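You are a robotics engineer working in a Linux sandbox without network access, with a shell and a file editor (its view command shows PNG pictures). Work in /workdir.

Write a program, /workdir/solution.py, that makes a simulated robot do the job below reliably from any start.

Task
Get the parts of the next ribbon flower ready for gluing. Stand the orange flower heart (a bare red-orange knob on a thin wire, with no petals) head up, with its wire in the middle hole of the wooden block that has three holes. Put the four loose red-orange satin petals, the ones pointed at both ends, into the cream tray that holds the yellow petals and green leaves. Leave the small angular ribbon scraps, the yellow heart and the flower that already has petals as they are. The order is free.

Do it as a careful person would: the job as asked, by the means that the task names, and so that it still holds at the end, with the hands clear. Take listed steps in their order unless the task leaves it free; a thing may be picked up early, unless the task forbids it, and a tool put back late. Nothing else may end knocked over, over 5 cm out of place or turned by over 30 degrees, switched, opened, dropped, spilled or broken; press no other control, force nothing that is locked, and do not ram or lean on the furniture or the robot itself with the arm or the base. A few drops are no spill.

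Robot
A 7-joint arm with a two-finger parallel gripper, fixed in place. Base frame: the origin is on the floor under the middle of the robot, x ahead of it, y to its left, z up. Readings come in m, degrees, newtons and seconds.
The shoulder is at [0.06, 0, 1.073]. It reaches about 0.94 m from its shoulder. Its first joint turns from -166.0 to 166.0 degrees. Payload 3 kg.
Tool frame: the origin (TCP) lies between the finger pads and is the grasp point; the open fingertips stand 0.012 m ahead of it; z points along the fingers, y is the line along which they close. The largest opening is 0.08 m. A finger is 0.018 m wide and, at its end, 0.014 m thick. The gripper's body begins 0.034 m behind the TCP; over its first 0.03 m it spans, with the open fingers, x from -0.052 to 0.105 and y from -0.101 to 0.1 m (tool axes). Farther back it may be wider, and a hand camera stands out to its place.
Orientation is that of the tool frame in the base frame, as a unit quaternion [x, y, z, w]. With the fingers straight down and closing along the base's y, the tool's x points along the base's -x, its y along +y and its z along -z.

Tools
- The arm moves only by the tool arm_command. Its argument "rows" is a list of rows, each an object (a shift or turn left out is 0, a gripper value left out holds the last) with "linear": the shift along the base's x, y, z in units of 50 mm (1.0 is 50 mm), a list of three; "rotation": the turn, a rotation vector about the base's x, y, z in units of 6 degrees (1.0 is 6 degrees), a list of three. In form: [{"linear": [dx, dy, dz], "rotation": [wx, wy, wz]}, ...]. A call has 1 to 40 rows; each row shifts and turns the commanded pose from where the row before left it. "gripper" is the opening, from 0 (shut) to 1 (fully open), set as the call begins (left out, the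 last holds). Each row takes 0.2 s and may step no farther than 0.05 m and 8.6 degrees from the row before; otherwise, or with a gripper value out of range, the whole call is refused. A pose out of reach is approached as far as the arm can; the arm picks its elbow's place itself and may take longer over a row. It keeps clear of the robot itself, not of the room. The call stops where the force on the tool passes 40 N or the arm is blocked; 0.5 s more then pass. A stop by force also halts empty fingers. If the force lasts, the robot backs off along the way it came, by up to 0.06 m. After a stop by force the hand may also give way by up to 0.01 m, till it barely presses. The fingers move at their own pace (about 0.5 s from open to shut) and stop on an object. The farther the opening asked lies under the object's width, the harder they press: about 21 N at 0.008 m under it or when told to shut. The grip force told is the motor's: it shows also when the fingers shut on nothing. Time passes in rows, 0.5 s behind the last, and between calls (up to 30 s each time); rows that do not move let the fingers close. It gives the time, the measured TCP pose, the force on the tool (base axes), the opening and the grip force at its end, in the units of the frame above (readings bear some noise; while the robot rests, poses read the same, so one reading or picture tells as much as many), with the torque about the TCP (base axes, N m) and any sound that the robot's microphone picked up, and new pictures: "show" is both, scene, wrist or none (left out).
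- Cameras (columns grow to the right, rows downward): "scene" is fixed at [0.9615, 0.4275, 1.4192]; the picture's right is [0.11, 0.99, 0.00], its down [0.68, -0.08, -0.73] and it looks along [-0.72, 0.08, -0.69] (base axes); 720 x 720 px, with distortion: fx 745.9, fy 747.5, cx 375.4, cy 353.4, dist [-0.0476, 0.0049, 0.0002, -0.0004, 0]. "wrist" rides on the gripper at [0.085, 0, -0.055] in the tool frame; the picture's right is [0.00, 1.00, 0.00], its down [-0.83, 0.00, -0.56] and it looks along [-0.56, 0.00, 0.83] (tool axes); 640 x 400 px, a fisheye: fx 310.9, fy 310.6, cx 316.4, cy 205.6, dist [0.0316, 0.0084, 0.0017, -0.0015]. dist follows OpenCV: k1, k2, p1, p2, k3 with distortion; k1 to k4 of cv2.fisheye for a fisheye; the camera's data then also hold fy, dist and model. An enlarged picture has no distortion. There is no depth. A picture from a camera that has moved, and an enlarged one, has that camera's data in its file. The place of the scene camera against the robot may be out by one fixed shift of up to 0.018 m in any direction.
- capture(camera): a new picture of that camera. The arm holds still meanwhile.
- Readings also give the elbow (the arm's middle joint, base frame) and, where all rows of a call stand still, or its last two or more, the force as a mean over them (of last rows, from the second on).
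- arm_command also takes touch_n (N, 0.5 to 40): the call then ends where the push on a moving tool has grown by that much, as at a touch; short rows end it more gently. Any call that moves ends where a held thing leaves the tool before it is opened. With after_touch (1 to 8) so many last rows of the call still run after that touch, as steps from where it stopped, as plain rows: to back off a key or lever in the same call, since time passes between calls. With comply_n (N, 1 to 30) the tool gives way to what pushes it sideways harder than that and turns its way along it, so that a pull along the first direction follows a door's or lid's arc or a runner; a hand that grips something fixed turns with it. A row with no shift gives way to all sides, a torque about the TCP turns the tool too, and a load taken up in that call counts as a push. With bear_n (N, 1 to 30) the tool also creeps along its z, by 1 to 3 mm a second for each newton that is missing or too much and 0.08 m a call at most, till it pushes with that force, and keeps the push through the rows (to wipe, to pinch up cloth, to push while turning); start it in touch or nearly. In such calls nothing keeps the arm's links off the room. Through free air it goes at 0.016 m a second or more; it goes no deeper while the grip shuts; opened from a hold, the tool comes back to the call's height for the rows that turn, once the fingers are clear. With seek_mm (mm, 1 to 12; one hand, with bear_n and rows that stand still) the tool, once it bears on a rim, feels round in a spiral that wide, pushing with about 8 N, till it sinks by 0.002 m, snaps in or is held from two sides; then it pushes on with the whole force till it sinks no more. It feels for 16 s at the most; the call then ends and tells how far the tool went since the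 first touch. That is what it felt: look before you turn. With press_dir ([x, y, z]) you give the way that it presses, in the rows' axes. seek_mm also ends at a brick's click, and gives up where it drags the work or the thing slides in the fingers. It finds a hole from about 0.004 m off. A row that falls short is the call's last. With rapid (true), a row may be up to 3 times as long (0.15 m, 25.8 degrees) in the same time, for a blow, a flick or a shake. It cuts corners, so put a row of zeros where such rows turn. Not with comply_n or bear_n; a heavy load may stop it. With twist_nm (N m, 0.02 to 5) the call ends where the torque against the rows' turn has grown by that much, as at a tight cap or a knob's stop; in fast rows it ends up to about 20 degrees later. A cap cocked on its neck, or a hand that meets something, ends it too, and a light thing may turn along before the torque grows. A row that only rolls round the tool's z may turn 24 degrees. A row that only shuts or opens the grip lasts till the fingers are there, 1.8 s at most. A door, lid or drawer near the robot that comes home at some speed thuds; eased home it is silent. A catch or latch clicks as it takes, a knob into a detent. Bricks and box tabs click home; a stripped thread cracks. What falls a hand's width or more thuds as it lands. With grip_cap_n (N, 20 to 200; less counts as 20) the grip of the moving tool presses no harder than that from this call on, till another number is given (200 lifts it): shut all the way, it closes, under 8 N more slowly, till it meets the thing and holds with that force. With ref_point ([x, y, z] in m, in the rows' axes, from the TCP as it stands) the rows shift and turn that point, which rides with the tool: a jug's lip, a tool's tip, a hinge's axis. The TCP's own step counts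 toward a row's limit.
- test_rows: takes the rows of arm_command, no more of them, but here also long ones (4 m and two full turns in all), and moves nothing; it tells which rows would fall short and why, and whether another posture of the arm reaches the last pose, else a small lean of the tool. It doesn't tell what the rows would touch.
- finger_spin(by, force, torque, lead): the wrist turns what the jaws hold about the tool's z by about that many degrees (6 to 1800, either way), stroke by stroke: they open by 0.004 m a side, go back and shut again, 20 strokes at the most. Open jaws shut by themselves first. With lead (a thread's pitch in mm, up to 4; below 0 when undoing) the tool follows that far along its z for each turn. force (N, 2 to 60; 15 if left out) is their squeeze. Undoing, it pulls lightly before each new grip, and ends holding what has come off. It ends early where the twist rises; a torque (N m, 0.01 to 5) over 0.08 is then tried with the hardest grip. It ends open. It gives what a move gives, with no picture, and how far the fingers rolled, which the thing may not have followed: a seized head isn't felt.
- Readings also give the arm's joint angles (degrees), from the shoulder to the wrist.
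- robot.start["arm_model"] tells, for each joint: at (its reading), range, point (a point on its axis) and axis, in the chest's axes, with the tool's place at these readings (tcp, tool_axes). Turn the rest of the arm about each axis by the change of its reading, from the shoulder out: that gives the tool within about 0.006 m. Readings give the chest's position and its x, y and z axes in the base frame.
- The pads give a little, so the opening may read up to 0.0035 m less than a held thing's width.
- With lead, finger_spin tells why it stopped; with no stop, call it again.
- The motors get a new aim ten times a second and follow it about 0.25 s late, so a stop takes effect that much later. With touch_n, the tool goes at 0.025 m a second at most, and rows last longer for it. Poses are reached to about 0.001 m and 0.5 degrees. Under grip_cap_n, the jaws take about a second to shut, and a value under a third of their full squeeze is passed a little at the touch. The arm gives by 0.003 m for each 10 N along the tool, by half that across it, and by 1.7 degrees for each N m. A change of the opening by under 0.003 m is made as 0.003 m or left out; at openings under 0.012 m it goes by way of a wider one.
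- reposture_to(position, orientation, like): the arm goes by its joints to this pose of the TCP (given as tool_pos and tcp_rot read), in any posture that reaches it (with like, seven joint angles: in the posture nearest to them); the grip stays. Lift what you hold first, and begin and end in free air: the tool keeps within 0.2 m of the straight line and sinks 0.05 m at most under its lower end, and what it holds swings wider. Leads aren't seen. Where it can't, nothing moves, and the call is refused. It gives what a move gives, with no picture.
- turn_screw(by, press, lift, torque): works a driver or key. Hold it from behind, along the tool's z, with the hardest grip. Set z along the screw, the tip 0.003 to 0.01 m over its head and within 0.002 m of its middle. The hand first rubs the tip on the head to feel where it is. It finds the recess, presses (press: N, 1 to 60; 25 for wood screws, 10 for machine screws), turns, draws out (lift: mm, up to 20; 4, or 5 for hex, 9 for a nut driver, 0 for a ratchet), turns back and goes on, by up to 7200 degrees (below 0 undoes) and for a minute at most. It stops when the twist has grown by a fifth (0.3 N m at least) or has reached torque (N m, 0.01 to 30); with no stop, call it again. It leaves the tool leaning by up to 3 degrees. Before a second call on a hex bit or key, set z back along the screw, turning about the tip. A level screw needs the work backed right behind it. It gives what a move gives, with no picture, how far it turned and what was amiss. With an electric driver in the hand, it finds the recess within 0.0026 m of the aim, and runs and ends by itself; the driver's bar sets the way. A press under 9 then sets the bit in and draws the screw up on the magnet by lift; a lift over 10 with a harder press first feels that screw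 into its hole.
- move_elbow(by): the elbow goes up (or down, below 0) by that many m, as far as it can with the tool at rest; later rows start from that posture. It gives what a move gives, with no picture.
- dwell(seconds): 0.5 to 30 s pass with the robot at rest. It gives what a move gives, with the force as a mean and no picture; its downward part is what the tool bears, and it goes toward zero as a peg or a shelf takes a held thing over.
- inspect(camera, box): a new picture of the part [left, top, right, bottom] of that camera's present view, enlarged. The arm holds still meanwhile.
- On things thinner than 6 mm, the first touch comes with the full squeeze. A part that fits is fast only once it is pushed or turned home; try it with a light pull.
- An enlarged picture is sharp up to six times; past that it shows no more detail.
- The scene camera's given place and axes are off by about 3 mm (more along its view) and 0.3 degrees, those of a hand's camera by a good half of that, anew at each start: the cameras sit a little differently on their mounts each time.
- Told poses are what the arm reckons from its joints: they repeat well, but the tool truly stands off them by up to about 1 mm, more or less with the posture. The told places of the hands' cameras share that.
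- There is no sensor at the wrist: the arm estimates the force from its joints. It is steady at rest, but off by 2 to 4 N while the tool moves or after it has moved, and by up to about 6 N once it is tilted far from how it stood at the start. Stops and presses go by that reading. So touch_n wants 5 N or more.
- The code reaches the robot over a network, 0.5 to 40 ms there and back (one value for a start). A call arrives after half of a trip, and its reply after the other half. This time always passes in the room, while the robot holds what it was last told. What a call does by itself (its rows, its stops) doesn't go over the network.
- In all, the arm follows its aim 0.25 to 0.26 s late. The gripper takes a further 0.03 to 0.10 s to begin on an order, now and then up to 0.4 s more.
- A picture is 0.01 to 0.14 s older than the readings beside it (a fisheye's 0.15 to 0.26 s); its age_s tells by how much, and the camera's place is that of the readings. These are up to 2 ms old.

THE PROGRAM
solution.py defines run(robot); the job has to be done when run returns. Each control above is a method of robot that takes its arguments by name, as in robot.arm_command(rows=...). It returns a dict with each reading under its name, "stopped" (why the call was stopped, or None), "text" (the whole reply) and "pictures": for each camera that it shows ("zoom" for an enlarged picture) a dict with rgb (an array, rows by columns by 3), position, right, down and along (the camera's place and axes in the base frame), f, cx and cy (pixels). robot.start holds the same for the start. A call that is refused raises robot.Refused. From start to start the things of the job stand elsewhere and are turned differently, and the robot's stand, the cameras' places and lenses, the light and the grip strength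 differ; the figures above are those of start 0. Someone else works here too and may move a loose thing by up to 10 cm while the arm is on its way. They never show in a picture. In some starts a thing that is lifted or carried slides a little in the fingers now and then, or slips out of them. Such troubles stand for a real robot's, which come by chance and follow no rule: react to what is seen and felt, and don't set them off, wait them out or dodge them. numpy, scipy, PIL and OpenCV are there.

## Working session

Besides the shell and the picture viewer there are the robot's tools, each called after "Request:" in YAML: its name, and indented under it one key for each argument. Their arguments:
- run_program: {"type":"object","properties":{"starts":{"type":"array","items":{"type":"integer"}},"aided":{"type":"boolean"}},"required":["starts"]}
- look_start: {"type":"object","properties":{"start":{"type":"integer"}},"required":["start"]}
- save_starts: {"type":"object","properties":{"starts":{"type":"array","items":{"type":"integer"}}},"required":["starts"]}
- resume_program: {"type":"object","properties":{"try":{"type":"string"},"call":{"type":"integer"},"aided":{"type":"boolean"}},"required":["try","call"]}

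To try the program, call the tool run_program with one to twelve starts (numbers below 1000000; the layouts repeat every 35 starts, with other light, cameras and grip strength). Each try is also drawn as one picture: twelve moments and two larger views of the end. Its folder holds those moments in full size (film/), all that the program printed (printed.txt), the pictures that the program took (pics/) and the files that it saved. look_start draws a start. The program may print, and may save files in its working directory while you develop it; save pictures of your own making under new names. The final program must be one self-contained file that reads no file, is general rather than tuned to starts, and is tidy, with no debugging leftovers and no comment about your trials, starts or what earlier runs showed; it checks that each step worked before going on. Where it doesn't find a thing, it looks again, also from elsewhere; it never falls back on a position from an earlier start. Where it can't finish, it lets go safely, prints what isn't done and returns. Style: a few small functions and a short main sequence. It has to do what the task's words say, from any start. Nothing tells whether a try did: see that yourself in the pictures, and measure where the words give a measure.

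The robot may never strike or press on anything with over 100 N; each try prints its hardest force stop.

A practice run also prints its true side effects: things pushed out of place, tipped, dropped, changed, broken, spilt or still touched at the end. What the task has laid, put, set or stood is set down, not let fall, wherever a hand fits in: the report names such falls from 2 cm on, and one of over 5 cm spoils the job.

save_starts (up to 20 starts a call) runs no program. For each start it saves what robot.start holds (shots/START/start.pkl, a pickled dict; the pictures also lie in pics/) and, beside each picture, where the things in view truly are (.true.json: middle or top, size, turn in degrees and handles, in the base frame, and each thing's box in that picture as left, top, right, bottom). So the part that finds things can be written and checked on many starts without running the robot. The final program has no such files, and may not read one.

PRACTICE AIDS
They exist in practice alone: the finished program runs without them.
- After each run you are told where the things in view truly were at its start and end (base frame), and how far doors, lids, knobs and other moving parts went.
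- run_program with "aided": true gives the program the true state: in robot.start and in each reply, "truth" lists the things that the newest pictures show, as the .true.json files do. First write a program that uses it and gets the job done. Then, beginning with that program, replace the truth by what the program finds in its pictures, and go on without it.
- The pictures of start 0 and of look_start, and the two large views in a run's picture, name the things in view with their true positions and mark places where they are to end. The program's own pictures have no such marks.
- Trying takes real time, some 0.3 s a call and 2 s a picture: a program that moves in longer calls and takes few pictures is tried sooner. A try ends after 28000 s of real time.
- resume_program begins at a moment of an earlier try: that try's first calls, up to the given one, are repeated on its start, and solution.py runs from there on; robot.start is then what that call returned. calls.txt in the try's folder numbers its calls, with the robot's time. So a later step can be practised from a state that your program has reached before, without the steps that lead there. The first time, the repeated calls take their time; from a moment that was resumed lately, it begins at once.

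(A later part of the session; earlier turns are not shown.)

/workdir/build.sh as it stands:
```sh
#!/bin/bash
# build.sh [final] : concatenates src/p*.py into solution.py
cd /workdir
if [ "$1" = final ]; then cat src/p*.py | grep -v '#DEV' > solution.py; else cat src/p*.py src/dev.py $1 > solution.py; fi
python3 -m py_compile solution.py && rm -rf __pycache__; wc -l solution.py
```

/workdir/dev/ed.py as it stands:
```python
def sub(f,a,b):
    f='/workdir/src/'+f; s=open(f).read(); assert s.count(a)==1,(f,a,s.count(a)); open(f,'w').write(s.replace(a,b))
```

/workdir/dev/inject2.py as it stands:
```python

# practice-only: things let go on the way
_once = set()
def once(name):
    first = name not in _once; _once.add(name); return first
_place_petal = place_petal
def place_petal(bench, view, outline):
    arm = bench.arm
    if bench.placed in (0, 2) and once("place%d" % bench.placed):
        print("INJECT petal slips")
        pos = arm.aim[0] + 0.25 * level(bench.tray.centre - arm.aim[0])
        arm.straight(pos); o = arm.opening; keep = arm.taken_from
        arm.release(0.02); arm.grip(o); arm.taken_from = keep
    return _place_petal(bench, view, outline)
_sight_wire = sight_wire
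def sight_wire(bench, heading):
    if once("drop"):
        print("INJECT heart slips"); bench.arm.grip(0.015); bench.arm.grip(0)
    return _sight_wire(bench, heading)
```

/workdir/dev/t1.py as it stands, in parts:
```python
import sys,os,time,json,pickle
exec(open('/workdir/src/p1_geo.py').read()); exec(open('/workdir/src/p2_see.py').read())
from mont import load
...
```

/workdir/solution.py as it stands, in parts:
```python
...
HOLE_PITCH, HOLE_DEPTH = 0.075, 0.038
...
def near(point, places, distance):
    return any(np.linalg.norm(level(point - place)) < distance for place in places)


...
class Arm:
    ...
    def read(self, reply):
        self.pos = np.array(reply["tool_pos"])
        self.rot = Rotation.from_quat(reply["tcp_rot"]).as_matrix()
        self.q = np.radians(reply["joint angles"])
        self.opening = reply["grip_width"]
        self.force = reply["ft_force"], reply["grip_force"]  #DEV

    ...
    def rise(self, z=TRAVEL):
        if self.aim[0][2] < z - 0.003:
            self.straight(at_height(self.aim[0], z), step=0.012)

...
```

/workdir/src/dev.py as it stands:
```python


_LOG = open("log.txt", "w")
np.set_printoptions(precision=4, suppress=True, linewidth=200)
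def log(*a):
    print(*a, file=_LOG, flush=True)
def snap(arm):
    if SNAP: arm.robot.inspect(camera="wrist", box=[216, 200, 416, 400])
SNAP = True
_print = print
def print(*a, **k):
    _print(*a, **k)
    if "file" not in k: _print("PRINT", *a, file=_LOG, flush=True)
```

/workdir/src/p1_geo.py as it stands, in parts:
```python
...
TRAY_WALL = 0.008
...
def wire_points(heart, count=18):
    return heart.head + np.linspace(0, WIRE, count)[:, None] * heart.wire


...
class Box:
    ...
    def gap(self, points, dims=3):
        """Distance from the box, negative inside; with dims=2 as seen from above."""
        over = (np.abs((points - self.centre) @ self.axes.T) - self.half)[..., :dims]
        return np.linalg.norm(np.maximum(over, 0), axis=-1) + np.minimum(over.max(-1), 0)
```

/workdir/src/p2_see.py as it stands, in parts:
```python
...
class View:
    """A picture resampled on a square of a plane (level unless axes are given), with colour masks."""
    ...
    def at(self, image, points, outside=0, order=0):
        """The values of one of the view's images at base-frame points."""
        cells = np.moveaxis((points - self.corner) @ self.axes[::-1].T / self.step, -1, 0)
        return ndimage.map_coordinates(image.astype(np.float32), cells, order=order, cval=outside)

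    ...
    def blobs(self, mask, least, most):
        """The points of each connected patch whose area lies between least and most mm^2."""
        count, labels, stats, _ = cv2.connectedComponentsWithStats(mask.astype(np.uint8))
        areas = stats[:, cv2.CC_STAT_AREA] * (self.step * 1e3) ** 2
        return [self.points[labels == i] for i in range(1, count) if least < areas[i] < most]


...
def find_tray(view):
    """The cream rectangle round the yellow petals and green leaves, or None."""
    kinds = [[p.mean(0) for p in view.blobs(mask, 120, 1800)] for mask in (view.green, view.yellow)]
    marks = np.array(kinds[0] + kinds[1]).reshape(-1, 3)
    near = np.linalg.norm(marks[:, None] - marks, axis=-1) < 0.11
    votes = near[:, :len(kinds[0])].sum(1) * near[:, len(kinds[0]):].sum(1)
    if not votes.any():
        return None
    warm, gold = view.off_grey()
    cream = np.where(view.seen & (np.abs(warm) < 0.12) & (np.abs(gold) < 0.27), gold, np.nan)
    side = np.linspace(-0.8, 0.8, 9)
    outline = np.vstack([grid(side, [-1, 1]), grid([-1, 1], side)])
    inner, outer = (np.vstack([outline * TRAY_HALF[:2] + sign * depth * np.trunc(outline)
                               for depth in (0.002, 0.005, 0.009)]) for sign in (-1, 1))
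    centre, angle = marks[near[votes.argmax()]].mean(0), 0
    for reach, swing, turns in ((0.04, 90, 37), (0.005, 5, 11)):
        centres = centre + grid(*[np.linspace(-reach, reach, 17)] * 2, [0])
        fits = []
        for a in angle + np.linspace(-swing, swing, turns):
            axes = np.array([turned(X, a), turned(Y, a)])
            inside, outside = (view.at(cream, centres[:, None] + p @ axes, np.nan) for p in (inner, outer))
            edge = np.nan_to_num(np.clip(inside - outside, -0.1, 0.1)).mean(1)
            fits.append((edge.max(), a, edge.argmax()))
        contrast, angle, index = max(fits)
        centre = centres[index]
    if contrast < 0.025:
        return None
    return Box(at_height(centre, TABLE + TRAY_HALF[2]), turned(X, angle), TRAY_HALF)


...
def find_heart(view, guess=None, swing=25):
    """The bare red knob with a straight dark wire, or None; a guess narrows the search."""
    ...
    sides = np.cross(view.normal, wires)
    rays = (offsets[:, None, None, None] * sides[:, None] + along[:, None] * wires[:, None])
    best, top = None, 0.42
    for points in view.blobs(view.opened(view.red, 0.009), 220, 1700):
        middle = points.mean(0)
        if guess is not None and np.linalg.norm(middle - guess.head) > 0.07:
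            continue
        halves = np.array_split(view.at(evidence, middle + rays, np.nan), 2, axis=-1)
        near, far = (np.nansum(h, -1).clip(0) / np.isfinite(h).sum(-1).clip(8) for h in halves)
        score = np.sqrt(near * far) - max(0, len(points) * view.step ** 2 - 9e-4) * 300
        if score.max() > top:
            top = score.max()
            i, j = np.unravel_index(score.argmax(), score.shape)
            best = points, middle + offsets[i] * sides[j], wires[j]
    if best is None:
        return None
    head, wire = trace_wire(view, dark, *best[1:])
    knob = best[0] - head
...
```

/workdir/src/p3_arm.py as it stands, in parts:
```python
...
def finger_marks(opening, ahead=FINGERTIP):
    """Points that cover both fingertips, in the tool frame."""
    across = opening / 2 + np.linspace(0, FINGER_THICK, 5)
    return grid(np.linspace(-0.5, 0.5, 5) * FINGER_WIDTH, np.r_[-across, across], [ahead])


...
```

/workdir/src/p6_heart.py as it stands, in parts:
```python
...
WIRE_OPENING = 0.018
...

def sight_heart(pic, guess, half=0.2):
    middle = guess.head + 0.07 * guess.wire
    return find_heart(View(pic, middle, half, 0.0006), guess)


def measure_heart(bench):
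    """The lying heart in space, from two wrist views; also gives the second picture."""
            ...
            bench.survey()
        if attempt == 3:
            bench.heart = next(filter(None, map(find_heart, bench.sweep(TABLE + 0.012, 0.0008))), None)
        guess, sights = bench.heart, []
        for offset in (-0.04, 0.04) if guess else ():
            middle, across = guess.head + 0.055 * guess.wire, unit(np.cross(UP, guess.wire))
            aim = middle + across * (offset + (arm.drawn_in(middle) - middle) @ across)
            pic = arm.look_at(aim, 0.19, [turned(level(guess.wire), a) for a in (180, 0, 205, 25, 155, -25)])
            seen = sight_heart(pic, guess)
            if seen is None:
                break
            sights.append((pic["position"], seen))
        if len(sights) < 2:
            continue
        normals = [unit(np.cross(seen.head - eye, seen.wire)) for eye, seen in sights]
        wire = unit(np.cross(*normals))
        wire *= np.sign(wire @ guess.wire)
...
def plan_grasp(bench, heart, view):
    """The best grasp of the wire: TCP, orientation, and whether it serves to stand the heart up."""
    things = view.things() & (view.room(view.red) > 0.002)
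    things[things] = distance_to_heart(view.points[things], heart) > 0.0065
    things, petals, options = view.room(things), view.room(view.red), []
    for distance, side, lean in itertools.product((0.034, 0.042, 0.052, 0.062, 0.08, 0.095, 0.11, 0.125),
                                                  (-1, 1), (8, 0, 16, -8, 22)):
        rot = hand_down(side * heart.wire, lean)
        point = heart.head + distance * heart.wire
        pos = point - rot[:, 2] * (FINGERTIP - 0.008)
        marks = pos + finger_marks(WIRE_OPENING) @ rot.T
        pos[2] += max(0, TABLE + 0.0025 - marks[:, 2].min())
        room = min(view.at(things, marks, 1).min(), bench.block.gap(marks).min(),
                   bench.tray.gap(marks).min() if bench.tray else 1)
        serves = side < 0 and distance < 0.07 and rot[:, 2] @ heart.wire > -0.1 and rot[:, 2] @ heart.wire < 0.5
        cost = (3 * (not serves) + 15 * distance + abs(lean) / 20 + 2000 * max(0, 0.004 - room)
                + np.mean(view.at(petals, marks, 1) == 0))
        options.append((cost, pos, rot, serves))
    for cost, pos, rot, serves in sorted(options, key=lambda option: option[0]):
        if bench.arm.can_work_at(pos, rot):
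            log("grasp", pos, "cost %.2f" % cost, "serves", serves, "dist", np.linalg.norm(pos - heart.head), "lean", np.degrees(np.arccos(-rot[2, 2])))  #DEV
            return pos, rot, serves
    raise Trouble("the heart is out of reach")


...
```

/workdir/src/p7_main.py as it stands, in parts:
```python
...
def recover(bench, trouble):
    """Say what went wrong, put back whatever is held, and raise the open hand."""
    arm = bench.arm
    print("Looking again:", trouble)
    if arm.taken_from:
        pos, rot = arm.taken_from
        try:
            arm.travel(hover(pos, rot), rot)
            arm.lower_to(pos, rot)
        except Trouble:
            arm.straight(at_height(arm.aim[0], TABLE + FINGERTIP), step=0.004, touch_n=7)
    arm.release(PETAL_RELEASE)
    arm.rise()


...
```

Request:
run_program:
  starts: [99,100,104]

```text
start 99: the program ran to its end; ended at 529 s after 334 calls; force stops 0; side effects: petal on the floor; petal on the floor; drying block was pushed out of place; picture: runs/028_start99/film.png
truly, at the start (base frame, m): flower heart middle [0.489, 0.506, 0.775], turned -123.0 degrees; centre flower stand hole top [0.219, 0.474, 0.772], turned 45.0 degrees; ribbon petal middle [0.513, 0.619, 0.761], its own corners [[0.525, 0.623, 0.76], [0.508, 0.627, 0.761], [0.502, 0.616, 0.761], [0.522, 0.611, 0.761]], 100% lying open; petal tray top [0.619, 0.425, 0.764], turned -143.0 degrees; ribbon petal middle [0.489, 0.686, 0.762], its own corners [[0.478, 0.682, 0.762], [0.484, 0.678, 0.762], [0.508, 0.677, 0.76], [0.478, 0.699, 0.76]], 100% lying open; ribbon petal middle [0.47, 0.627, 0.762], its own corners [[0.46, 0.635, 0.761], [0.468, 0.617, 0.762], [0.478, 0.623, 0.761], [0.472, 0.637, 0.761]], 100%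 lying open; ribbon petal middle [0.515, 0.653, 0.761], its own corners [[0.524, 0.658, 0.762], [0.51, 0.664, 0.761], [0.504, 0.649, 0.76], [0.517, 0.643, 0.76]], 100% lying open; ribbon offcut middle [0.654, 0.303, 0.761], its own corners [[0.635, 0.299, 0.762], [0.653, 0.289, 0.762], [0.666, 0.31, 0.761], [0.659, 0.314, 0.761]], 100% lying open; ribbon petal middle [0.604, 0.398, 0.766], its own corners [[0.604, 0.409, 0.766], [0.591, 0.394, 0.766], [0.6, 0.385, 0.764], [0.617, 0.402, 0.764]], 100% lying open; ribbon petal middle [0.626, 0.371, 0.766], its own corners [[0.62, 0.362, 0.766], [0.64, 0.367, 0.765], [0.637, 0.38, 0.765], [0.613, 0.375, 0.764]], 100% lying open; ribbon leaf middle [0.561, 0.444, 0.766], its own corners [[0.546, 0.45, 0.765], [0.566, 0.428, 0.765], [0.576, 0.438, 0.765], [0.556, 0.459, 0.765]], 100% lying open; sponge middle [0.689, 0.223, 0.776]; petal tray middle [0.619, 0.425, 0.768], turned -143.0 degrees; ribbon leaf middle [0.589, 0.464, 0.766], its own corners [[0.575, 0.472, 0.765], [0.592, 0.448, 0.765], [0.604, 0.457, 0.765], [0.587, 0.481, 0.765]], 100% lying open; ribbon petal middle [0.641, 0.431, 0.766], its own corners [[0.638, 0.417, 0.765], [0.653, 0.436, 0.765], [0.643, 0.444, 0.765], [0.63, 0.429, 0.765]], 100% lying open; ribbon petal middle [0.677, 0.401, 0.766], its own corners [[0.674, 0.411, 0.765], [0.665, 0.393, 0.765], [0.676, 0.388, 0.765], [0.688, 0.409, 0.764]], 100% lying open
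truly, at the end (base frame, m): flower heart middle [0.283, 0.438, 0.864], turned 104.0 degrees; centre flower stand hole top [0.282, 0.434, 0.772], turned 39.0 degrees; petal tray top [0.62, 0.425, 0.764], turned -144.0 degrees; ribbon petal middle [0.65, 0.394, 0.768], its own corners [[0.645, 0.384, 0.765], [0.653, 0.387, 0.765], [0.668, 0.404, 0.767], [0.633, 0.393, 0.769]], 100% lying open; ribbon petal middle [0.605, 0.427, 0.768], its own corners [[0.614, 0.426, 0.766], [0.604, 0.438, 0.765], [0.593, 0.431, 0.767], [0.603, 0.42, 0.764]], 90% lying open; ribbon petal middle [0.605, 0.398, 0.766], its own corners [[0.605, 0.409, 0.766], [0.591, 0.394, 0.766], [0.601, 0.385, 0.764], [0.618, 0.402, 0.764]], 100% lying open; ribbon petal middle [0.642, 0.431, 0.766], its own corners [[0.639, 0.417, 0.765], [0.654, 0.436, 0.765], [0.644, 0.444, 0.765], [0.631, 0.429, 0.765]], 100% lying open; petal tray middle [0.62, 0.425, 0.768], turned -144.0 degrees; ribbon petal middle [0.627, 0.371, 0.766], its own corners [[0.62, 0.362, 0.766], [0.641, 0.367, 0.765], [0.638, 0.38, 0.765], [0.614, 0.376, 0.764]], 100% lying open; ribbon petal middle [0.678, 0.401, 0.766], its own corners [[0.675, 0.411, 0.765], [0.666, 0.393, 0.765], [0.677, 0.388, 0.765], [0.689, 0.409, 0.764]], 100% lying open; ribbon leaf middle [0.591, 0.465, 0.766], its own corners [[0.576, 0.472, 0.765], [0.593, 0.448, 0.765], [0.606, 0.457, 0.765], [0.588, 0.481, 0.765]], 100% lying open; ribbon leaf middle [0.562, 0.443, 0.766], its own corners [[0.547, 0.449, 0.765], [0.566, 0.427, 0.765], [0.577, 0.437, 0.765], [0.557, 0.459, 0.765]], 100% lying open; ribbon leaf middle [0.618, 0.486, 0.766], its own corners [[0.605, 0.496, 0.764], [0.619, 0.47, 0.765], [0.632, 0.477, 0.767], [0.617, 0.502, 0.765]], 100%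 lying open; ribbon offcut middle [0.654, 0.303, 0.761], its own corners [[0.635, 0.299, 0.762], [0.653, 0.289, 0.762], [0.666, 0.31, 0.761], [0.659, 0.314, 0.761]], 100% lying open; ribbon roll middle [0.685, 0.535, 0.772], turned -45.0 degrees; ribbon end middle [0.702, 0.553, 0.773], its own corners [[0.71, 0.522, 0.76], [0.674, 0.569, 0.76], [0.674, 0.569, 0.785], [0.71, 0.522, 0.785]], 16% lying open
truly, parts that move: lamp head turns from 0 (shut) to 55 (open) degrees: 0 at the start, 0 to 0 on the way, 0 at the end
INJECT petal slips
INJECT petal slips
Looking again: no loose petal is to be seen
Looking again: no loose petal is to be seen
INJECT heart slips
Looking again: the heart slipped out
Looking again: no loose petal is to be seen
Looking again: no loose petal is to be seen
Not done: only 2 of the 4 petals lie in the tray.

start 100: the program ran to its end; ended at 452 s after 288 calls; force stops 0; side effects: petal on the floor; picture: runs/028_start100/film.png
truly, at the start (base frame, m): flower heart middle [0.425, 0.51, 0.775], turned -112.0 degrees; centre flower stand hole top [0.219, 0.474, 0.772], turned 45.0 degrees; ribbon petal middle [0.513, 0.619, 0.761], its own corners [[0.525, 0.623, 0.76], [0.508, 0.627, 0.761], [0.502, 0.616, 0.761], [0.522, 0.611, 0.761]], 100% lying open; petal tray top [0.567, 0.454, 0.764], turned -133.0 degrees; ribbon petal middle [0.489, 0.686, 0.762], its own corners [[0.478, 0.682, 0.762], [0.484, 0.678, 0.762], [0.508, 0.677, 0.76], [0.478, 0.699, 0.76]], 100% lying open; ribbon petal middle [0.47, 0.627, 0.762], its own corners [[0.46, 0.635, 0.761], [0.468, 0.617, 0.762], [0.478, 0.623, 0.761], [0.472, 0.637, 0.761]], 100% lying open; ribbon petal middle [0.515, 0.653, 0.761], its own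 corners [[0.524, 0.658, 0.762], [0.51, 0.664, 0.761], [0.504, 0.649, 0.76], [0.517, 0.643, 0.76]], 100% lying open; sponge middle [0.689, 0.223, 0.776]; ribbon offcut middle [0.654, 0.303, 0.761], its own corners [[0.635, 0.299, 0.762], [0.653, 0.289, 0.762], [0.666, 0.31, 0.761], [0.659, 0.314, 0.761]], 100% lying open; ribbon petal middle [0.584, 0.403, 0.766], its own corners [[0.579, 0.392, 0.766], [0.599, 0.401, 0.765], [0.593, 0.413, 0.765], [0.571, 0.404, 0.764]], 100% lying open; ribbon petal middle [0.558, 0.425, 0.766], its own corners [[0.556, 0.436, 0.766], [0.545, 0.418, 0.766], [0.556, 0.411, 0.764], [0.569, 0.431, 0.764]], 100% lying open; ribbon leaf middle [0.507, 0.462, 0.766], its own corners [[0.491, 0.465, 0.765], [0.515, 0.447, 0.765], [0.523, 0.459, 0.765], [0.5, 0.476, 0.765]], 100% lying open; petal tray middle [0.567, 0.454, 0.768], turned -133.0 degrees
truly, at the end (base frame, m): flower heart middle [0.221, 0.469, 0.864], turned 113.0 degrees; centre flower stand hole top [0.219, 0.474, 0.772], turned 45.0 degrees; petal tray top [0.567, 0.454, 0.764], turned -133.0 degrees; ribbon petal middle [0.607, 0.428, 0.768], its own corners [[0.608, 0.418, 0.765], [0.613, 0.425, 0.765], [0.616, 0.448, 0.768], [0.593, 0.418, 0.769]], 95% lying open; ribbon petal middle [0.556, 0.453, 0.768], its own corners [[0.565, 0.455, 0.766], [0.552, 0.462, 0.765], [0.544, 0.453, 0.768], [0.556, 0.446, 0.764]], 92% lying open; ribbon petal middle [0.557, 0.425, 0.766], its own corners [[0.556, 0.436, 0.766], [0.545, 0.419, 0.766], [0.555, 0.411, 0.764], [0.569, 0.431, 0.764]], 100% lying open; petal tray middle [0.567, 0.454, 0.768], turned -133.0 degrees; ribbon petal middle [0.588, 0.464, 0.766], its own corners [[0.588, 0.45, 0.765], [0.599, 0.471, 0.765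], [0.588, 0.478, 0.765], [0.578, 0.46, 0.765]], 100% lying open; ribbon petal middle [0.584, 0.403, 0.766], its own corners [[0.579, 0.393, 0.766], [0.599, 0.401, 0.765], [0.593, 0.413, 0.765], [0.571, 0.404, 0.764]], 100% lying open; ribbon leaf middle [0.508, 0.462, 0.766], its own corners [[0.492, 0.466, 0.765], [0.515, 0.448, 0.765], [0.523, 0.459, 0.765], [0.5, 0.477, 0.765]], 100% lying open; ribbon leaf middle [0.531, 0.488, 0.766], its own corners [[0.516, 0.493, 0.765], [0.537, 0.472, 0.765], [0.547, 0.483, 0.765], [0.526, 0.503, 0.765]], 100% lying open; ribbon petal middle [0.628, 0.441, 0.766], its own corners [[0.624, 0.451, 0.765], [0.619, 0.431, 0.765], [0.631, 0.428, 0.765], [0.638, 0.451, 0.764]], 100% lying open; ribbon leaf middle [0.555, 0.513, 0.766], its own corners [[0.54, 0.521, 0.764], [0.559, 0.497, 0.765], [0.57, 0.507, 0.767], [0.551, 0.529, 0.765]], 100% lying open; ribbon roll middle [0.685, 0.535, 0.772], turned -45.0 degrees; ribbon offcut middle [0.654, 0.303, 0.761], its own corners [[0.635, 0.299, 0.762], [0.653, 0.289, 0.762], [0.666, 0.31, 0.761], [0.659, 0.314, 0.761]], 100% lying open; ribbon roll middle [0.656, 0.589, 0.772], turned -45.0 degrees
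truly, parts that move: lamp head turns from 0 (shut) to 55 (open) degrees: 0 at the start, 0 to 0 on the way, 0 at the end; glue gun switch turns from -12 (shut) to 12 (open) degrees: 12 at the start, 12 to 12 on the way, 12 at the end; loaded glue stick slides from 0 (shut) to 62 (open) mm: 0 at the start, 0 to 0 on the way, 0 at the end
INJECT petal slips
INJECT petal slips
Looking again: no loose petal is to be seen
Looking again: no loose petal is to be seen
INJECT heart slips
Looking again: the heart slipped out
Looking again: no loose petal is to be seen
Looking again: no loose petal is to be seen
Not done: only 2 of the 4 petals lie in the tray.

start 104: the program ran to its end; ended at 788 s after 441 calls; force stops 0; side effects: none; picture: runs/028_start104/film.png
truly, at the start (base frame, m): flower heart middle [0.585, 0.449, 0.775], turned 68.0 degrees; centre flower stand hole top [0.255, 0.438, 0.772], turned 45.0 degrees; ribbon petal middle [0.549, 0.583, 0.761], its own corners [[0.561, 0.587, 0.76], [0.543, 0.592, 0.761], [0.538, 0.581, 0.761], [0.557, 0.575, 0.761]], 100% lying open; petal tray top [0.443, 0.505, 0.764], turned 47.0 degrees; ribbon petal middle [0.524, 0.651, 0.762], its own corners [[0.513, 0.647, 0.762], [0.52, 0.642, 0.762], [0.543, 0.642, 0.76], [0.514, 0.664, 0.76]], 100% lying open; ribbon petal middle [0.505, 0.591, 0.762], its own corners [[0.496, 0.599, 0.761], [0.503, 0.582, 0.762], [0.513, 0.588, 0.761], [0.507, 0.601, 0.761]], 100% lying open; ribbon petal middle [0.551, 0.617, 0.761], its own corners [[0.56, 0.623, 0.762], [0.546, 0.628, 0.761], [0.539, 0.613, 0.76], [0.552, 0.608, 0.76]], 100% lying open; flower stand middle [0.255, 0.438, 0.785], turned 45.0 degrees; ribbon petal middle [0.381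, 0.518, 0.766], its own corners [[0.386, 0.508, 0.765], [0.391, 0.528, 0.765], [0.379, 0.532, 0.765], [0.372, 0.509, 0.764]], 100% lying open; flower heart middle [0.225, 0.716, 0.766], turned 45.0 degrees; ribbon petal middle [0.422, 0.495, 0.766], its own corners [[0.422, 0.509, 0.765], [0.411, 0.488, 0.765], [0.422, 0.482, 0.765], [0.432, 0.499, 0.765]], 100% lying open; ribbon petal middle [0.425, 0.556, 0.766], its own corners [[0.43, 0.567, 0.766], [0.411, 0.558, 0.765], [0.416, 0.546, 0.765], [0.439, 0.555, 0.764]], 100% lying open; petal tray middle [0.443, 0.505, 0.768], turned 47.0 degrees; ribbon leaf middle [0.455, 0.445, 0.766], its own corners [[0.47, 0.438, 0.764], [0.451, 0.462, 0.765], [0.44, 0.452, 0.767], [0.459, 0.43, 0.765]], 100% lying open
truly, at the end (base frame, m): flower heart middle [0.255, 0.445, 0.864], turned 43.0 degrees; centre flower stand hole top [0.255, 0.438, 0.772], turned 45.0 degrees; ribbon petal middle [0.405, 0.526, 0.768], its own corners [[0.401, 0.515, 0.766], [0.413, 0.528, 0.766], [0.41, 0.536, 0.766], [0.394, 0.522, 0.766]], 95% lying open; petal tray top [0.442, 0.505, 0.764], turned 47.0 degrees; ribbon petal middle [0.504, 0.614, 0.764], its own corners [[0.494, 0.61, 0.761], [0.502, 0.607, 0.762], [0.524, 0.607, 0.763], [0.491, 0.625, 0.764]], 100% lying open; ribbon petal middle [0.505, 0.591, 0.762], its own corners [[0.496, 0.599, 0.761], [0.503, 0.581, 0.762], [0.513, 0.587, 0.761], [0.508, 0.601, 0.761]], 100% lying open; ribbon petal middle [0.461, 0.502, 0.768], its own corners [[0.47, 0.499, 0.766], [0.462, 0.512, 0.765], [0.45, 0.508, 0.767], [0.457, 0.496, 0.764]], 91% lying open; ribbon petal middle [0.421, 0.495, 0.766], its own corners [[0.422, 0.509, 0.765], [0.411, 0.488, 0.765], [0.421, 0.481, 0.765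], [0.432, 0.499, 0.765]], 100% lying open; petal tray middle [0.442, 0.505, 0.768], turned 47.0 degrees; ribbon petal middle [0.452, 0.534, 0.766], its own corners [[0.454, 0.523, 0.766], [0.465, 0.54, 0.765], [0.454, 0.548, 0.765], [0.44, 0.528, 0.765]], 100% lying open; ribbon leaf middle [0.478, 0.471, 0.766], its own corners [[0.494, 0.466, 0.765], [0.473, 0.487, 0.765], [0.462, 0.476, 0.765], [0.484, 0.456, 0.765]], 100% lying open; ribbon leaf middle [0.455, 0.445, 0.766], its own corners [[0.47, 0.439, 0.764], [0.451, 0.461, 0.765], [0.44, 0.452, 0.767], [0.459, 0.43, 0.765]], 100% lying open; ribbon petal middle [0.381, 0.518, 0.766], its own corners [[0.386, 0.508, 0.765], [0.391, 0.528, 0.765], [0.379, 0.532, 0.765], [0.372, 0.509, 0.764]], 100% lying open; ribbon petal middle [0.425, 0.556, 0.766], its own corners [[0.43, 0.567, 0.766], [0.411, 0.558, 0.765], [0.416, 0.546, 0.765], [0.439, 0.555, 0.764]], 100% lying open; ribbon leaf middle [0.502, 0.497, 0.766], its own corners [[0.518, 0.494, 0.765], [0.495, 0.512, 0.765], [0.486, 0.5, 0.765], [0.51, 0.483, 0.765]], 100% lying open; flower stand middle [0.255, 0.438, 0.785], turned 45.0 degrees
truly, parts that move: lamp head turns from 0 (shut) to 55 (open) degrees: 0 at the start, 0 to 0 on the way, 0 at the end
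INJECT petal slips
INJECT petal slips
Looking again: the fingers did not get down to the petal
Looking again: the fingers did not get down to the petal
Looking again: the fingers did not get down to the petal
Looking again: the fingers did not get down to the petal
Looking again: the fingers did not get down to the petal
Looking again: the fingers did not get down to the petal
Looking again: the fingers did not get down to the petal
Looking again: no loose petal is to be seen
Looking again: no loose petal is to be seen
INJECT heart slips
Looking again: the heart slipped out
Looking again: no loose petal is to be seen
Looking again: no loose petal is to be seen
Not done: only 2 of the 4 petals lie in the tray.
```

```bash
cd /workdir; grep -n -E "^hole|^wrist shift|^wire|stopped|PRINT|LEANT|^off|^lag" runs/028_start99/log.txt | cut -c1-200; echo; sed -n '/INJECT heart/,/^hole/p' runs/028_start99/log.txt | cut -c1-160;  echo; grep -n -E "^slide|stopped|PRINT|^down|^hold|^held|^survey" runs/028_start104/log.txt | cut -c1-210 | head -40
```

```text
3:wrist shift [-1.1144  0.0695]
5:hole [0.2194 0.4732 0.81  ] scene shift [-5.1314  5.1296 16.0499]
16:PRINT INJECT petal slips
43:PRINT INJECT petal slips
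79:PRINT Looking again: no loose petal is to be seen
95:PRINT Looking again: no loose petal is to be seen
109:PRINT INJECT heart slips
111:PRINT Looking again: the heart slipped out
116:wrist shift [-0.9242 -0.0135]
118:hole [0.2828 0.4329 0.81  ] scene shift [-8.1259  6.4653 19.3867]
129:wire Heart(head=array([0.2819, 0.4343, 1.0174]), wire=array([-0.0021,  0.0146, -0.9999])) tip [0.2815 0.4368 0.8452] len 0.17220000000000082 hole [0.2826 0.4329 0.81  ]
132:wire Heart(head=array([0.2827, 0.4336, 0.9891]), wire=array([-0.0056, -0.0043, -1.    ])) tip [0.2817 0.4328 0.8173] len 0.1718000000000008 hole [0.2827 0.4328 0.81  ]
134:stopped stopped in row 33: the force on the tool changed by as much as was asked; the commanded pose now lies on the row's line, as far along as the tool got [-2.4, 0.7, 0.0]
152:PRINT Looking again: no loose petal is to be seen
168:PRINT Looking again: no loose petal is to be seen
174:PRINT Not done: only 2 of the 4 petals lie in the tray.

PRINT INJECT heart slips
opening 0.0079
PRINT Looking again: the heart slipped out
travel [0.453  0.5364 0.8224] h None (0, 1) q [ 54.  39.   0. 100.   0.  41.  95.]
travel [0.4262 0.2319 0.9931] h None (0, 1) q [ 32. -13.  -0. 146.  -0.  47.  32.]
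travel [0.2966 0.4173 0.955 ] h None (0, 1) q [ 60.  -2.  -0. 140.  -0.  42. -69.]
travel [0.2696 0.4464 0.955 ] h None (0, 1) q [ 65.   0.  -0. 137.   0.  43.  96.]
wrist shift [-0.9242 -0.0135]
travel [0.4262 0.2319 0.9931] h None (0, 1) q [ 32. -13.  -0. 146.  -0.  47.  32.]
hole [0.2828 0.4329 0.81  ] scene shift [-8.1259  6.4653 19.3867]

6:survey tray [0.4424 0.5031 0.768 ] heart Heart(head=array([0.6548, 0.4068, 0.77  ]), wire=array([-0.8452,  0.5344,  0.    ])) leads [[0.506, 0.59, 0.762], [0.551, 0.582, 0.762], [0.551, 0.617, 0.762], [0.525,
13:down [ 0.5317  0.2613 -0.8   ] width 0.0188 0.0248
14:hold 0.009 ([2.2, -0.2, 2.9], 0.2)
15:held 0.76
16:PRINT INJECT petal slips
20:held 0.00
27:down [ 0.4738  0.3476 -0.2   ] width 0.0190 0.0248
28:hold 0.0092 ([1.3, 0.5, 3.4], 0.1)
29:held 0.72
33:held 0.64
40:down [-0.3775  0.4387 -0.9   ] width 0.0154 0.0223
41:hold 0.0071 ([0.8, -1.3, 4.1], 0.9)
42:held 0.55
43:PRINT INJECT petal slips
47:held 0.12
53:survey tray [0.4425 0.5031 0.768 ] heart Heart(head=array([0.6548, 0.4068, 0.77  ]), wire=array([-0.8452,  0.5345,  0.    ])) leads [[0.61, 0.591, 0.762]]
55:slide [0.6098 0.5912 0.762 ] by [-0.02  -0.015  0.   ] lean 4 least 0.0198 cost 0.025
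57:stopped stopped in row 6: the force on the tool changed by as much as was asked; the commanded pose now lies on the row's line, as far along as the tool got [0.4, -0.5, 2.0]
58:PRINT Looking again: the fingers did not get down to the petal
64:slide [0.6095 0.5912 0.762 ] by [-0.02  -0.015  0.   ] lean 4 least 0.0211 cost 0.025
66:stopped stopped in row 6: the force on the tool changed by as much as was asked; the commanded pose now lies on the row's line, as far along as the tool got [0.1, -1.0, 2.1]
67:PRINT Looking again: the fingers did not get down to the petal
73:slide [0.6097 0.5913 0.762 ] by [-0.02  -0.015  0.   ] lean 4 least 0.0208 cost 0.025
75:stopped stopped in row 6: the force on the tool changed by as much as was asked; the commanded pose now lies on the row's line, as far along as the tool got [0.3, -1.6, 1.9]
76:PRINT Looking again: the fingers did not get down to the petal
82:slide [0.6096 0.5908 0.762 ] by [-0.01 -0.02  0.  ] lean 4 least 0.0173 cost 0.022
84:stopped stopped in row 6: the force on the tool changed by as much as was asked; the commanded pose now lies on the row's line, as far along as the tool got [0.8, -0.2, 1.8]
85:PRINT Looking again: the fingers did not get down to the petal
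91:slide [0.6096 0.5907 0.762 ] by [-0.02  -0.015  0.   ] lean 4 least 0.0202 cost 0.025
93:stopped stopped in row 6: the force on the tool changed by as much as was asked; the commanded pose now lies on the row's line, as far along as the tool got [1.7, -0.5, 2.2]
94:PRINT Looking again: the fingers did not get down to the petal
100:slide [0.6096 0.5906 0.762 ] by [-0.01 -0.02  0.  ] lean 4 least 0.0193 cost 0.022
102:stopped stopped in row 6: the force on the tool changed by as much as was asked; the commanded pose now lies on the row's line, as far along as the tool got [0.1, 0.2, 0.7]
103:PRINT Looking again: the fingers did not get down to the petal
109:slide [0.61   0.5907 0.762 ] by [-0.02  -0.015  0.   ] lean 4 least 0.0240 cost 0.025
111:stopped stopped in row 11: the force on the tool changed by as much as was asked; the commanded pose now lies on the row's line, as far along as the tool got [1.1, 0.4, -0.1]
112:PRINT Looking again: the fingers did not get down to the petal
118:slide [0.6022 0.598  0.762 ] by [-0.015 -0.02   0.   ] lean 4 least 0.0320 cost 0.025
120:stopped stopped in row 11: the force on the tool changed by as much as was asked; the commanded pose now lies on the row's line, as far along as the tool got [1.2, -0.4, 2.7]
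123:down [-0.0188  0.2866 -0.5   ] width 0.0145 0.0218
```

View /workdir/runs/028_start99/film.png

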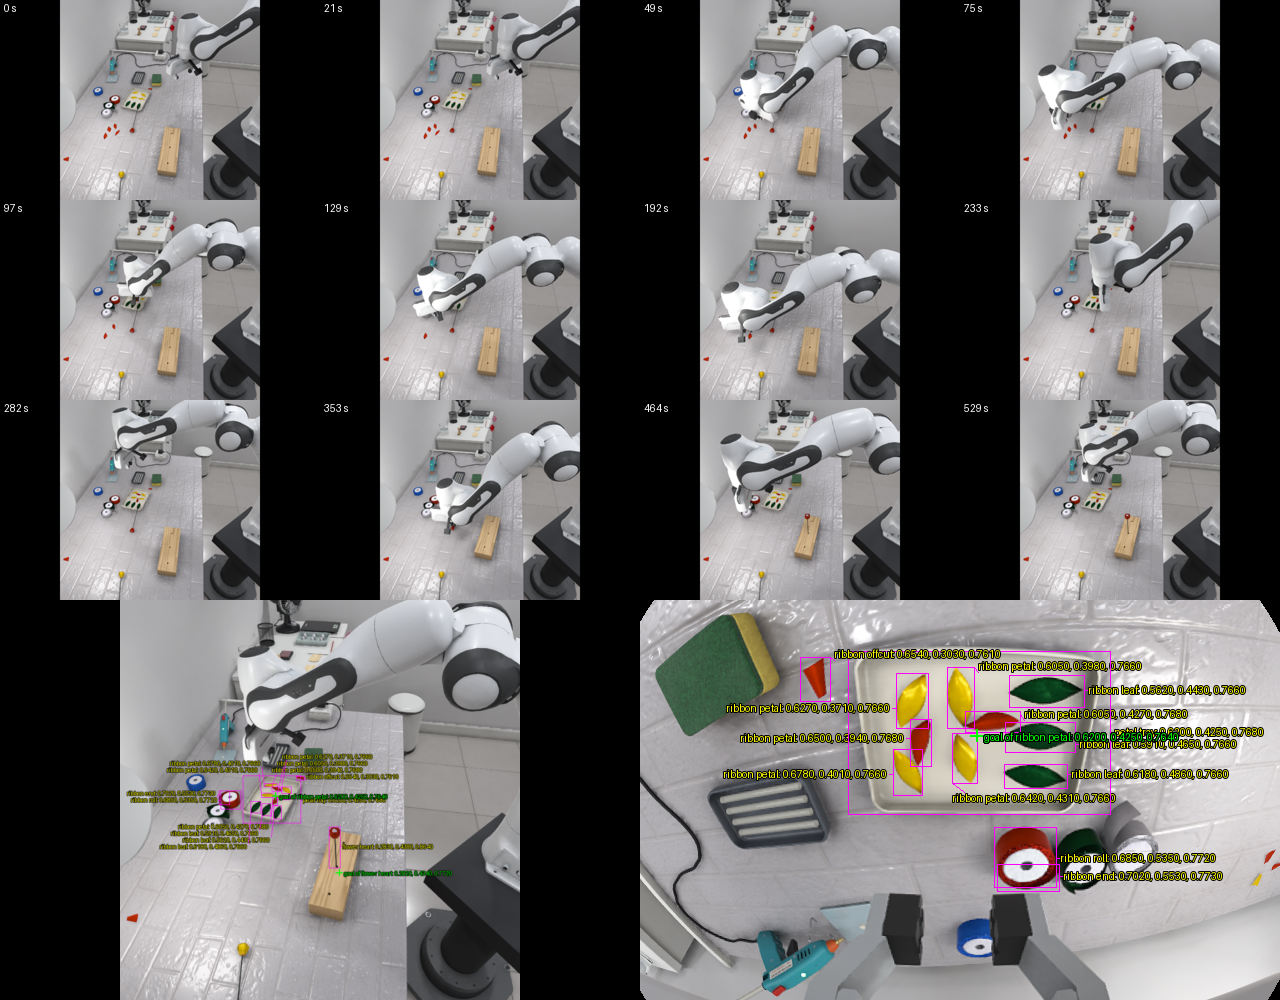

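```bash
cd /workdir && python3 - <<'E'
exec(open('dev/ed.py').read())
sub('p7_main.py','''    if arm.taken_from:
        pos, rot = arm.taken_from
''','''    if arm.held and near(arm.pos, bench.holes, 0.04):
        arm.rise(arm.pos[2] + HOLE_DEPTH + 0.01)        # in case the wire has slid into a hole
    if arm.taken_from:
        pos, rot = arm.taken_from
''')
E
sed -i 's/^SNAP = True/SNAP = False/' src/dev.py
./build.sh final; awk 'length>115{print FILENAME": "FNR": "length": "$0}' solution.py | cut -c1-190; python3 -m pyflakes solution.py 2>&1 | head; python3 - <<'E'
import ast,re
s=open('/workdir/solution.py').read(); t=ast.parse(s)
names=[n.name for n in ast.walk(t) if isinstance(n,(ast.FunctionDef,ast.ClassDef))]
for n in t.body:
    if isinstance(n,ast.Assign):
        for x in ast.walk(n.targets[0]):
            if isinstance(x,ast.Name): names.append(x.id)
print([n for n in names if len(re.findall(r'\b'+n+r'\b',s))<2])
print(sorted([(n.end_lineno-n.lineno+1,n.name) for n in ast.walk(t) if isinstance(n,ast.FunctionDef)])[::-1][:12], len([n for n in ast.walk(t) if isinstance(n,ast.FunctionDef)]))
E
```

```text
1325 solution.py
solution.py: 732: 118:     patches = [p for p in view.blobs(view.seen & (view.warm > 0.55), 60, 3000) if tray.gap(p.mean(0), 2) < -TRAY_WALL]
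solution.py: 809: 119:             + 5 * np.maximum(0, 0.006 - least) + (least < 0.002) + 0.3 * (view.at(reds, ways, 1) < 0.003).mean((1, 2)))
solution.py: 1088: 127:         lowest = min((pos + finger_marks(WIRE_OPENING) @ rot.T)[:, 2].min(), (pos + wire_points(arm.held) @ rot.T)[:, 2].min())
solution.py: 1142: 129:             options.append((abs(aspect - 60) / 15 + abs(abs(angle) - 65) / 25 + 300 * max(0, 0.012 - free), angle, aspect, free))
python3.13: No module named pyflakes
[]
[(31, 'find_heart'), (30, 'measure_heart'), (28, 'find_tray'), (27, 'pick_petal'), (27, 'insert_heart'), (25, 'lay_heart'), (24, 'plan_slide'), (22, 'plan_spot'), (22, 'plan_grasp'), (22, 'grasp_heart'), (19, 'travel'), (19, 'look_at_wire')] 110
```

```bash
cd /workdir && python3 - <<'E'
exec(open('dev/ed.py').read())
sub('p5_petals.py','''    patches = [p for p in view.blobs(view.seen & (view.warm > 0.55), 60, 3000) if tray.gap(p.mean(0), 2) < -TRAY_WALL]
''','''    reds = view.blobs(view.seen & (view.warm > 0.55), 60, 3000)
    patches = [p for p in reds if tray.gap(p.mean(0), 2) < -TRAY_WALL]
''')
sub('p5_petals.py','''            + 5 * np.maximum(0, 0.006 - least) + (least < 0.002) + 0.3 * (view.at(reds, ways, 1) < 0.003).mean((1, 2)))
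''','''            + 5 * np.maximum(0, 0.006 - least) + (least < 0.002)
            + 0.3 * (view.at(reds, ways, 1) < 0.003).mean((1, 2)))
''')
sub('p6_heart.py','''        lowest = min((pos + finger_marks(WIRE_OPENING) @ rot.T)[:, 2].min(), (pos + wire_points(arm.held) @ rot.T)[:, 2].min())
''','''        lowest = (pos + np.vstack([finger_marks(WIRE_OPENING), wire_points(arm.held)]) @ rot.T)[:, 2].min()
''')
sub('p6_heart.py','''            options.append((abs(aspect - 60) / 15 + abs(abs(angle) - 65) / 25 + 300 * max(0, 0.012 - free), angle, aspect, free))
''','''            cost = abs(aspect - 60) / 15 + abs(abs(angle) - 65) / 25 + 300 * max(0, 0.012 - free)
            options.append((cost, angle))
''')
sub('p6_heart.py','''rot[:, 2] @ heart.wire > -0.1 and rot[:, 2] @ heart.wire < 0.5''','''-0.1 < rot[:, 2] @ heart.wire < 0.5''')
sub('p2_see.py','''    near = np.linalg.norm(marks[:, None] - marks, axis=-1) < 0.11
    votes = near[:, :len(kinds[0])].sum(1) * near[:, len(kinds[0]):].sum(1)
''','''    close = np.linalg.norm(marks[:, None] - marks, axis=-1) < 0.11
    votes = close[:, :len(kinds[0])].sum(1) * close[:, len(kinds[0]):].sum(1)
''')
sub('p2_see.py','marks[near[votes.argmax()]]','marks[close[votes.argmax()]]')
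sub('p2_see.py','''        near, far = (np.nansum(h, -1).clip(0) / np.isfinite(h).sum(-1).clip(8) for h in halves)
        score = np.sqrt(near * far) -''','''        upper, lower = (np.nansum(h, -1).clip(0) / np.isfinite(h).sum(-1).clip(8) for h in halves)
        score = np.sqrt(upper * lower) -''')
sub('p6_heart.py','''def sight_heart(pic, guess, half=0.2):
    middle = guess.head + 0.07 * guess.wire
    return find_heart(View(pic, middle, half, 0.0006), guess)


''','')
sub('p6_heart.py','seen = sight_heart(pic, guess)','seen = find_heart(View(pic, guess.head + 0.07 * guess.wire, 0.2, 0.0006), guess)')
E
./build.sh; cat > dev/note.sh <<'E'
#!/bin/bash
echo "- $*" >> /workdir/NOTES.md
E
chmod +x dev/note.sh
```

```text
1374 solution.py
```

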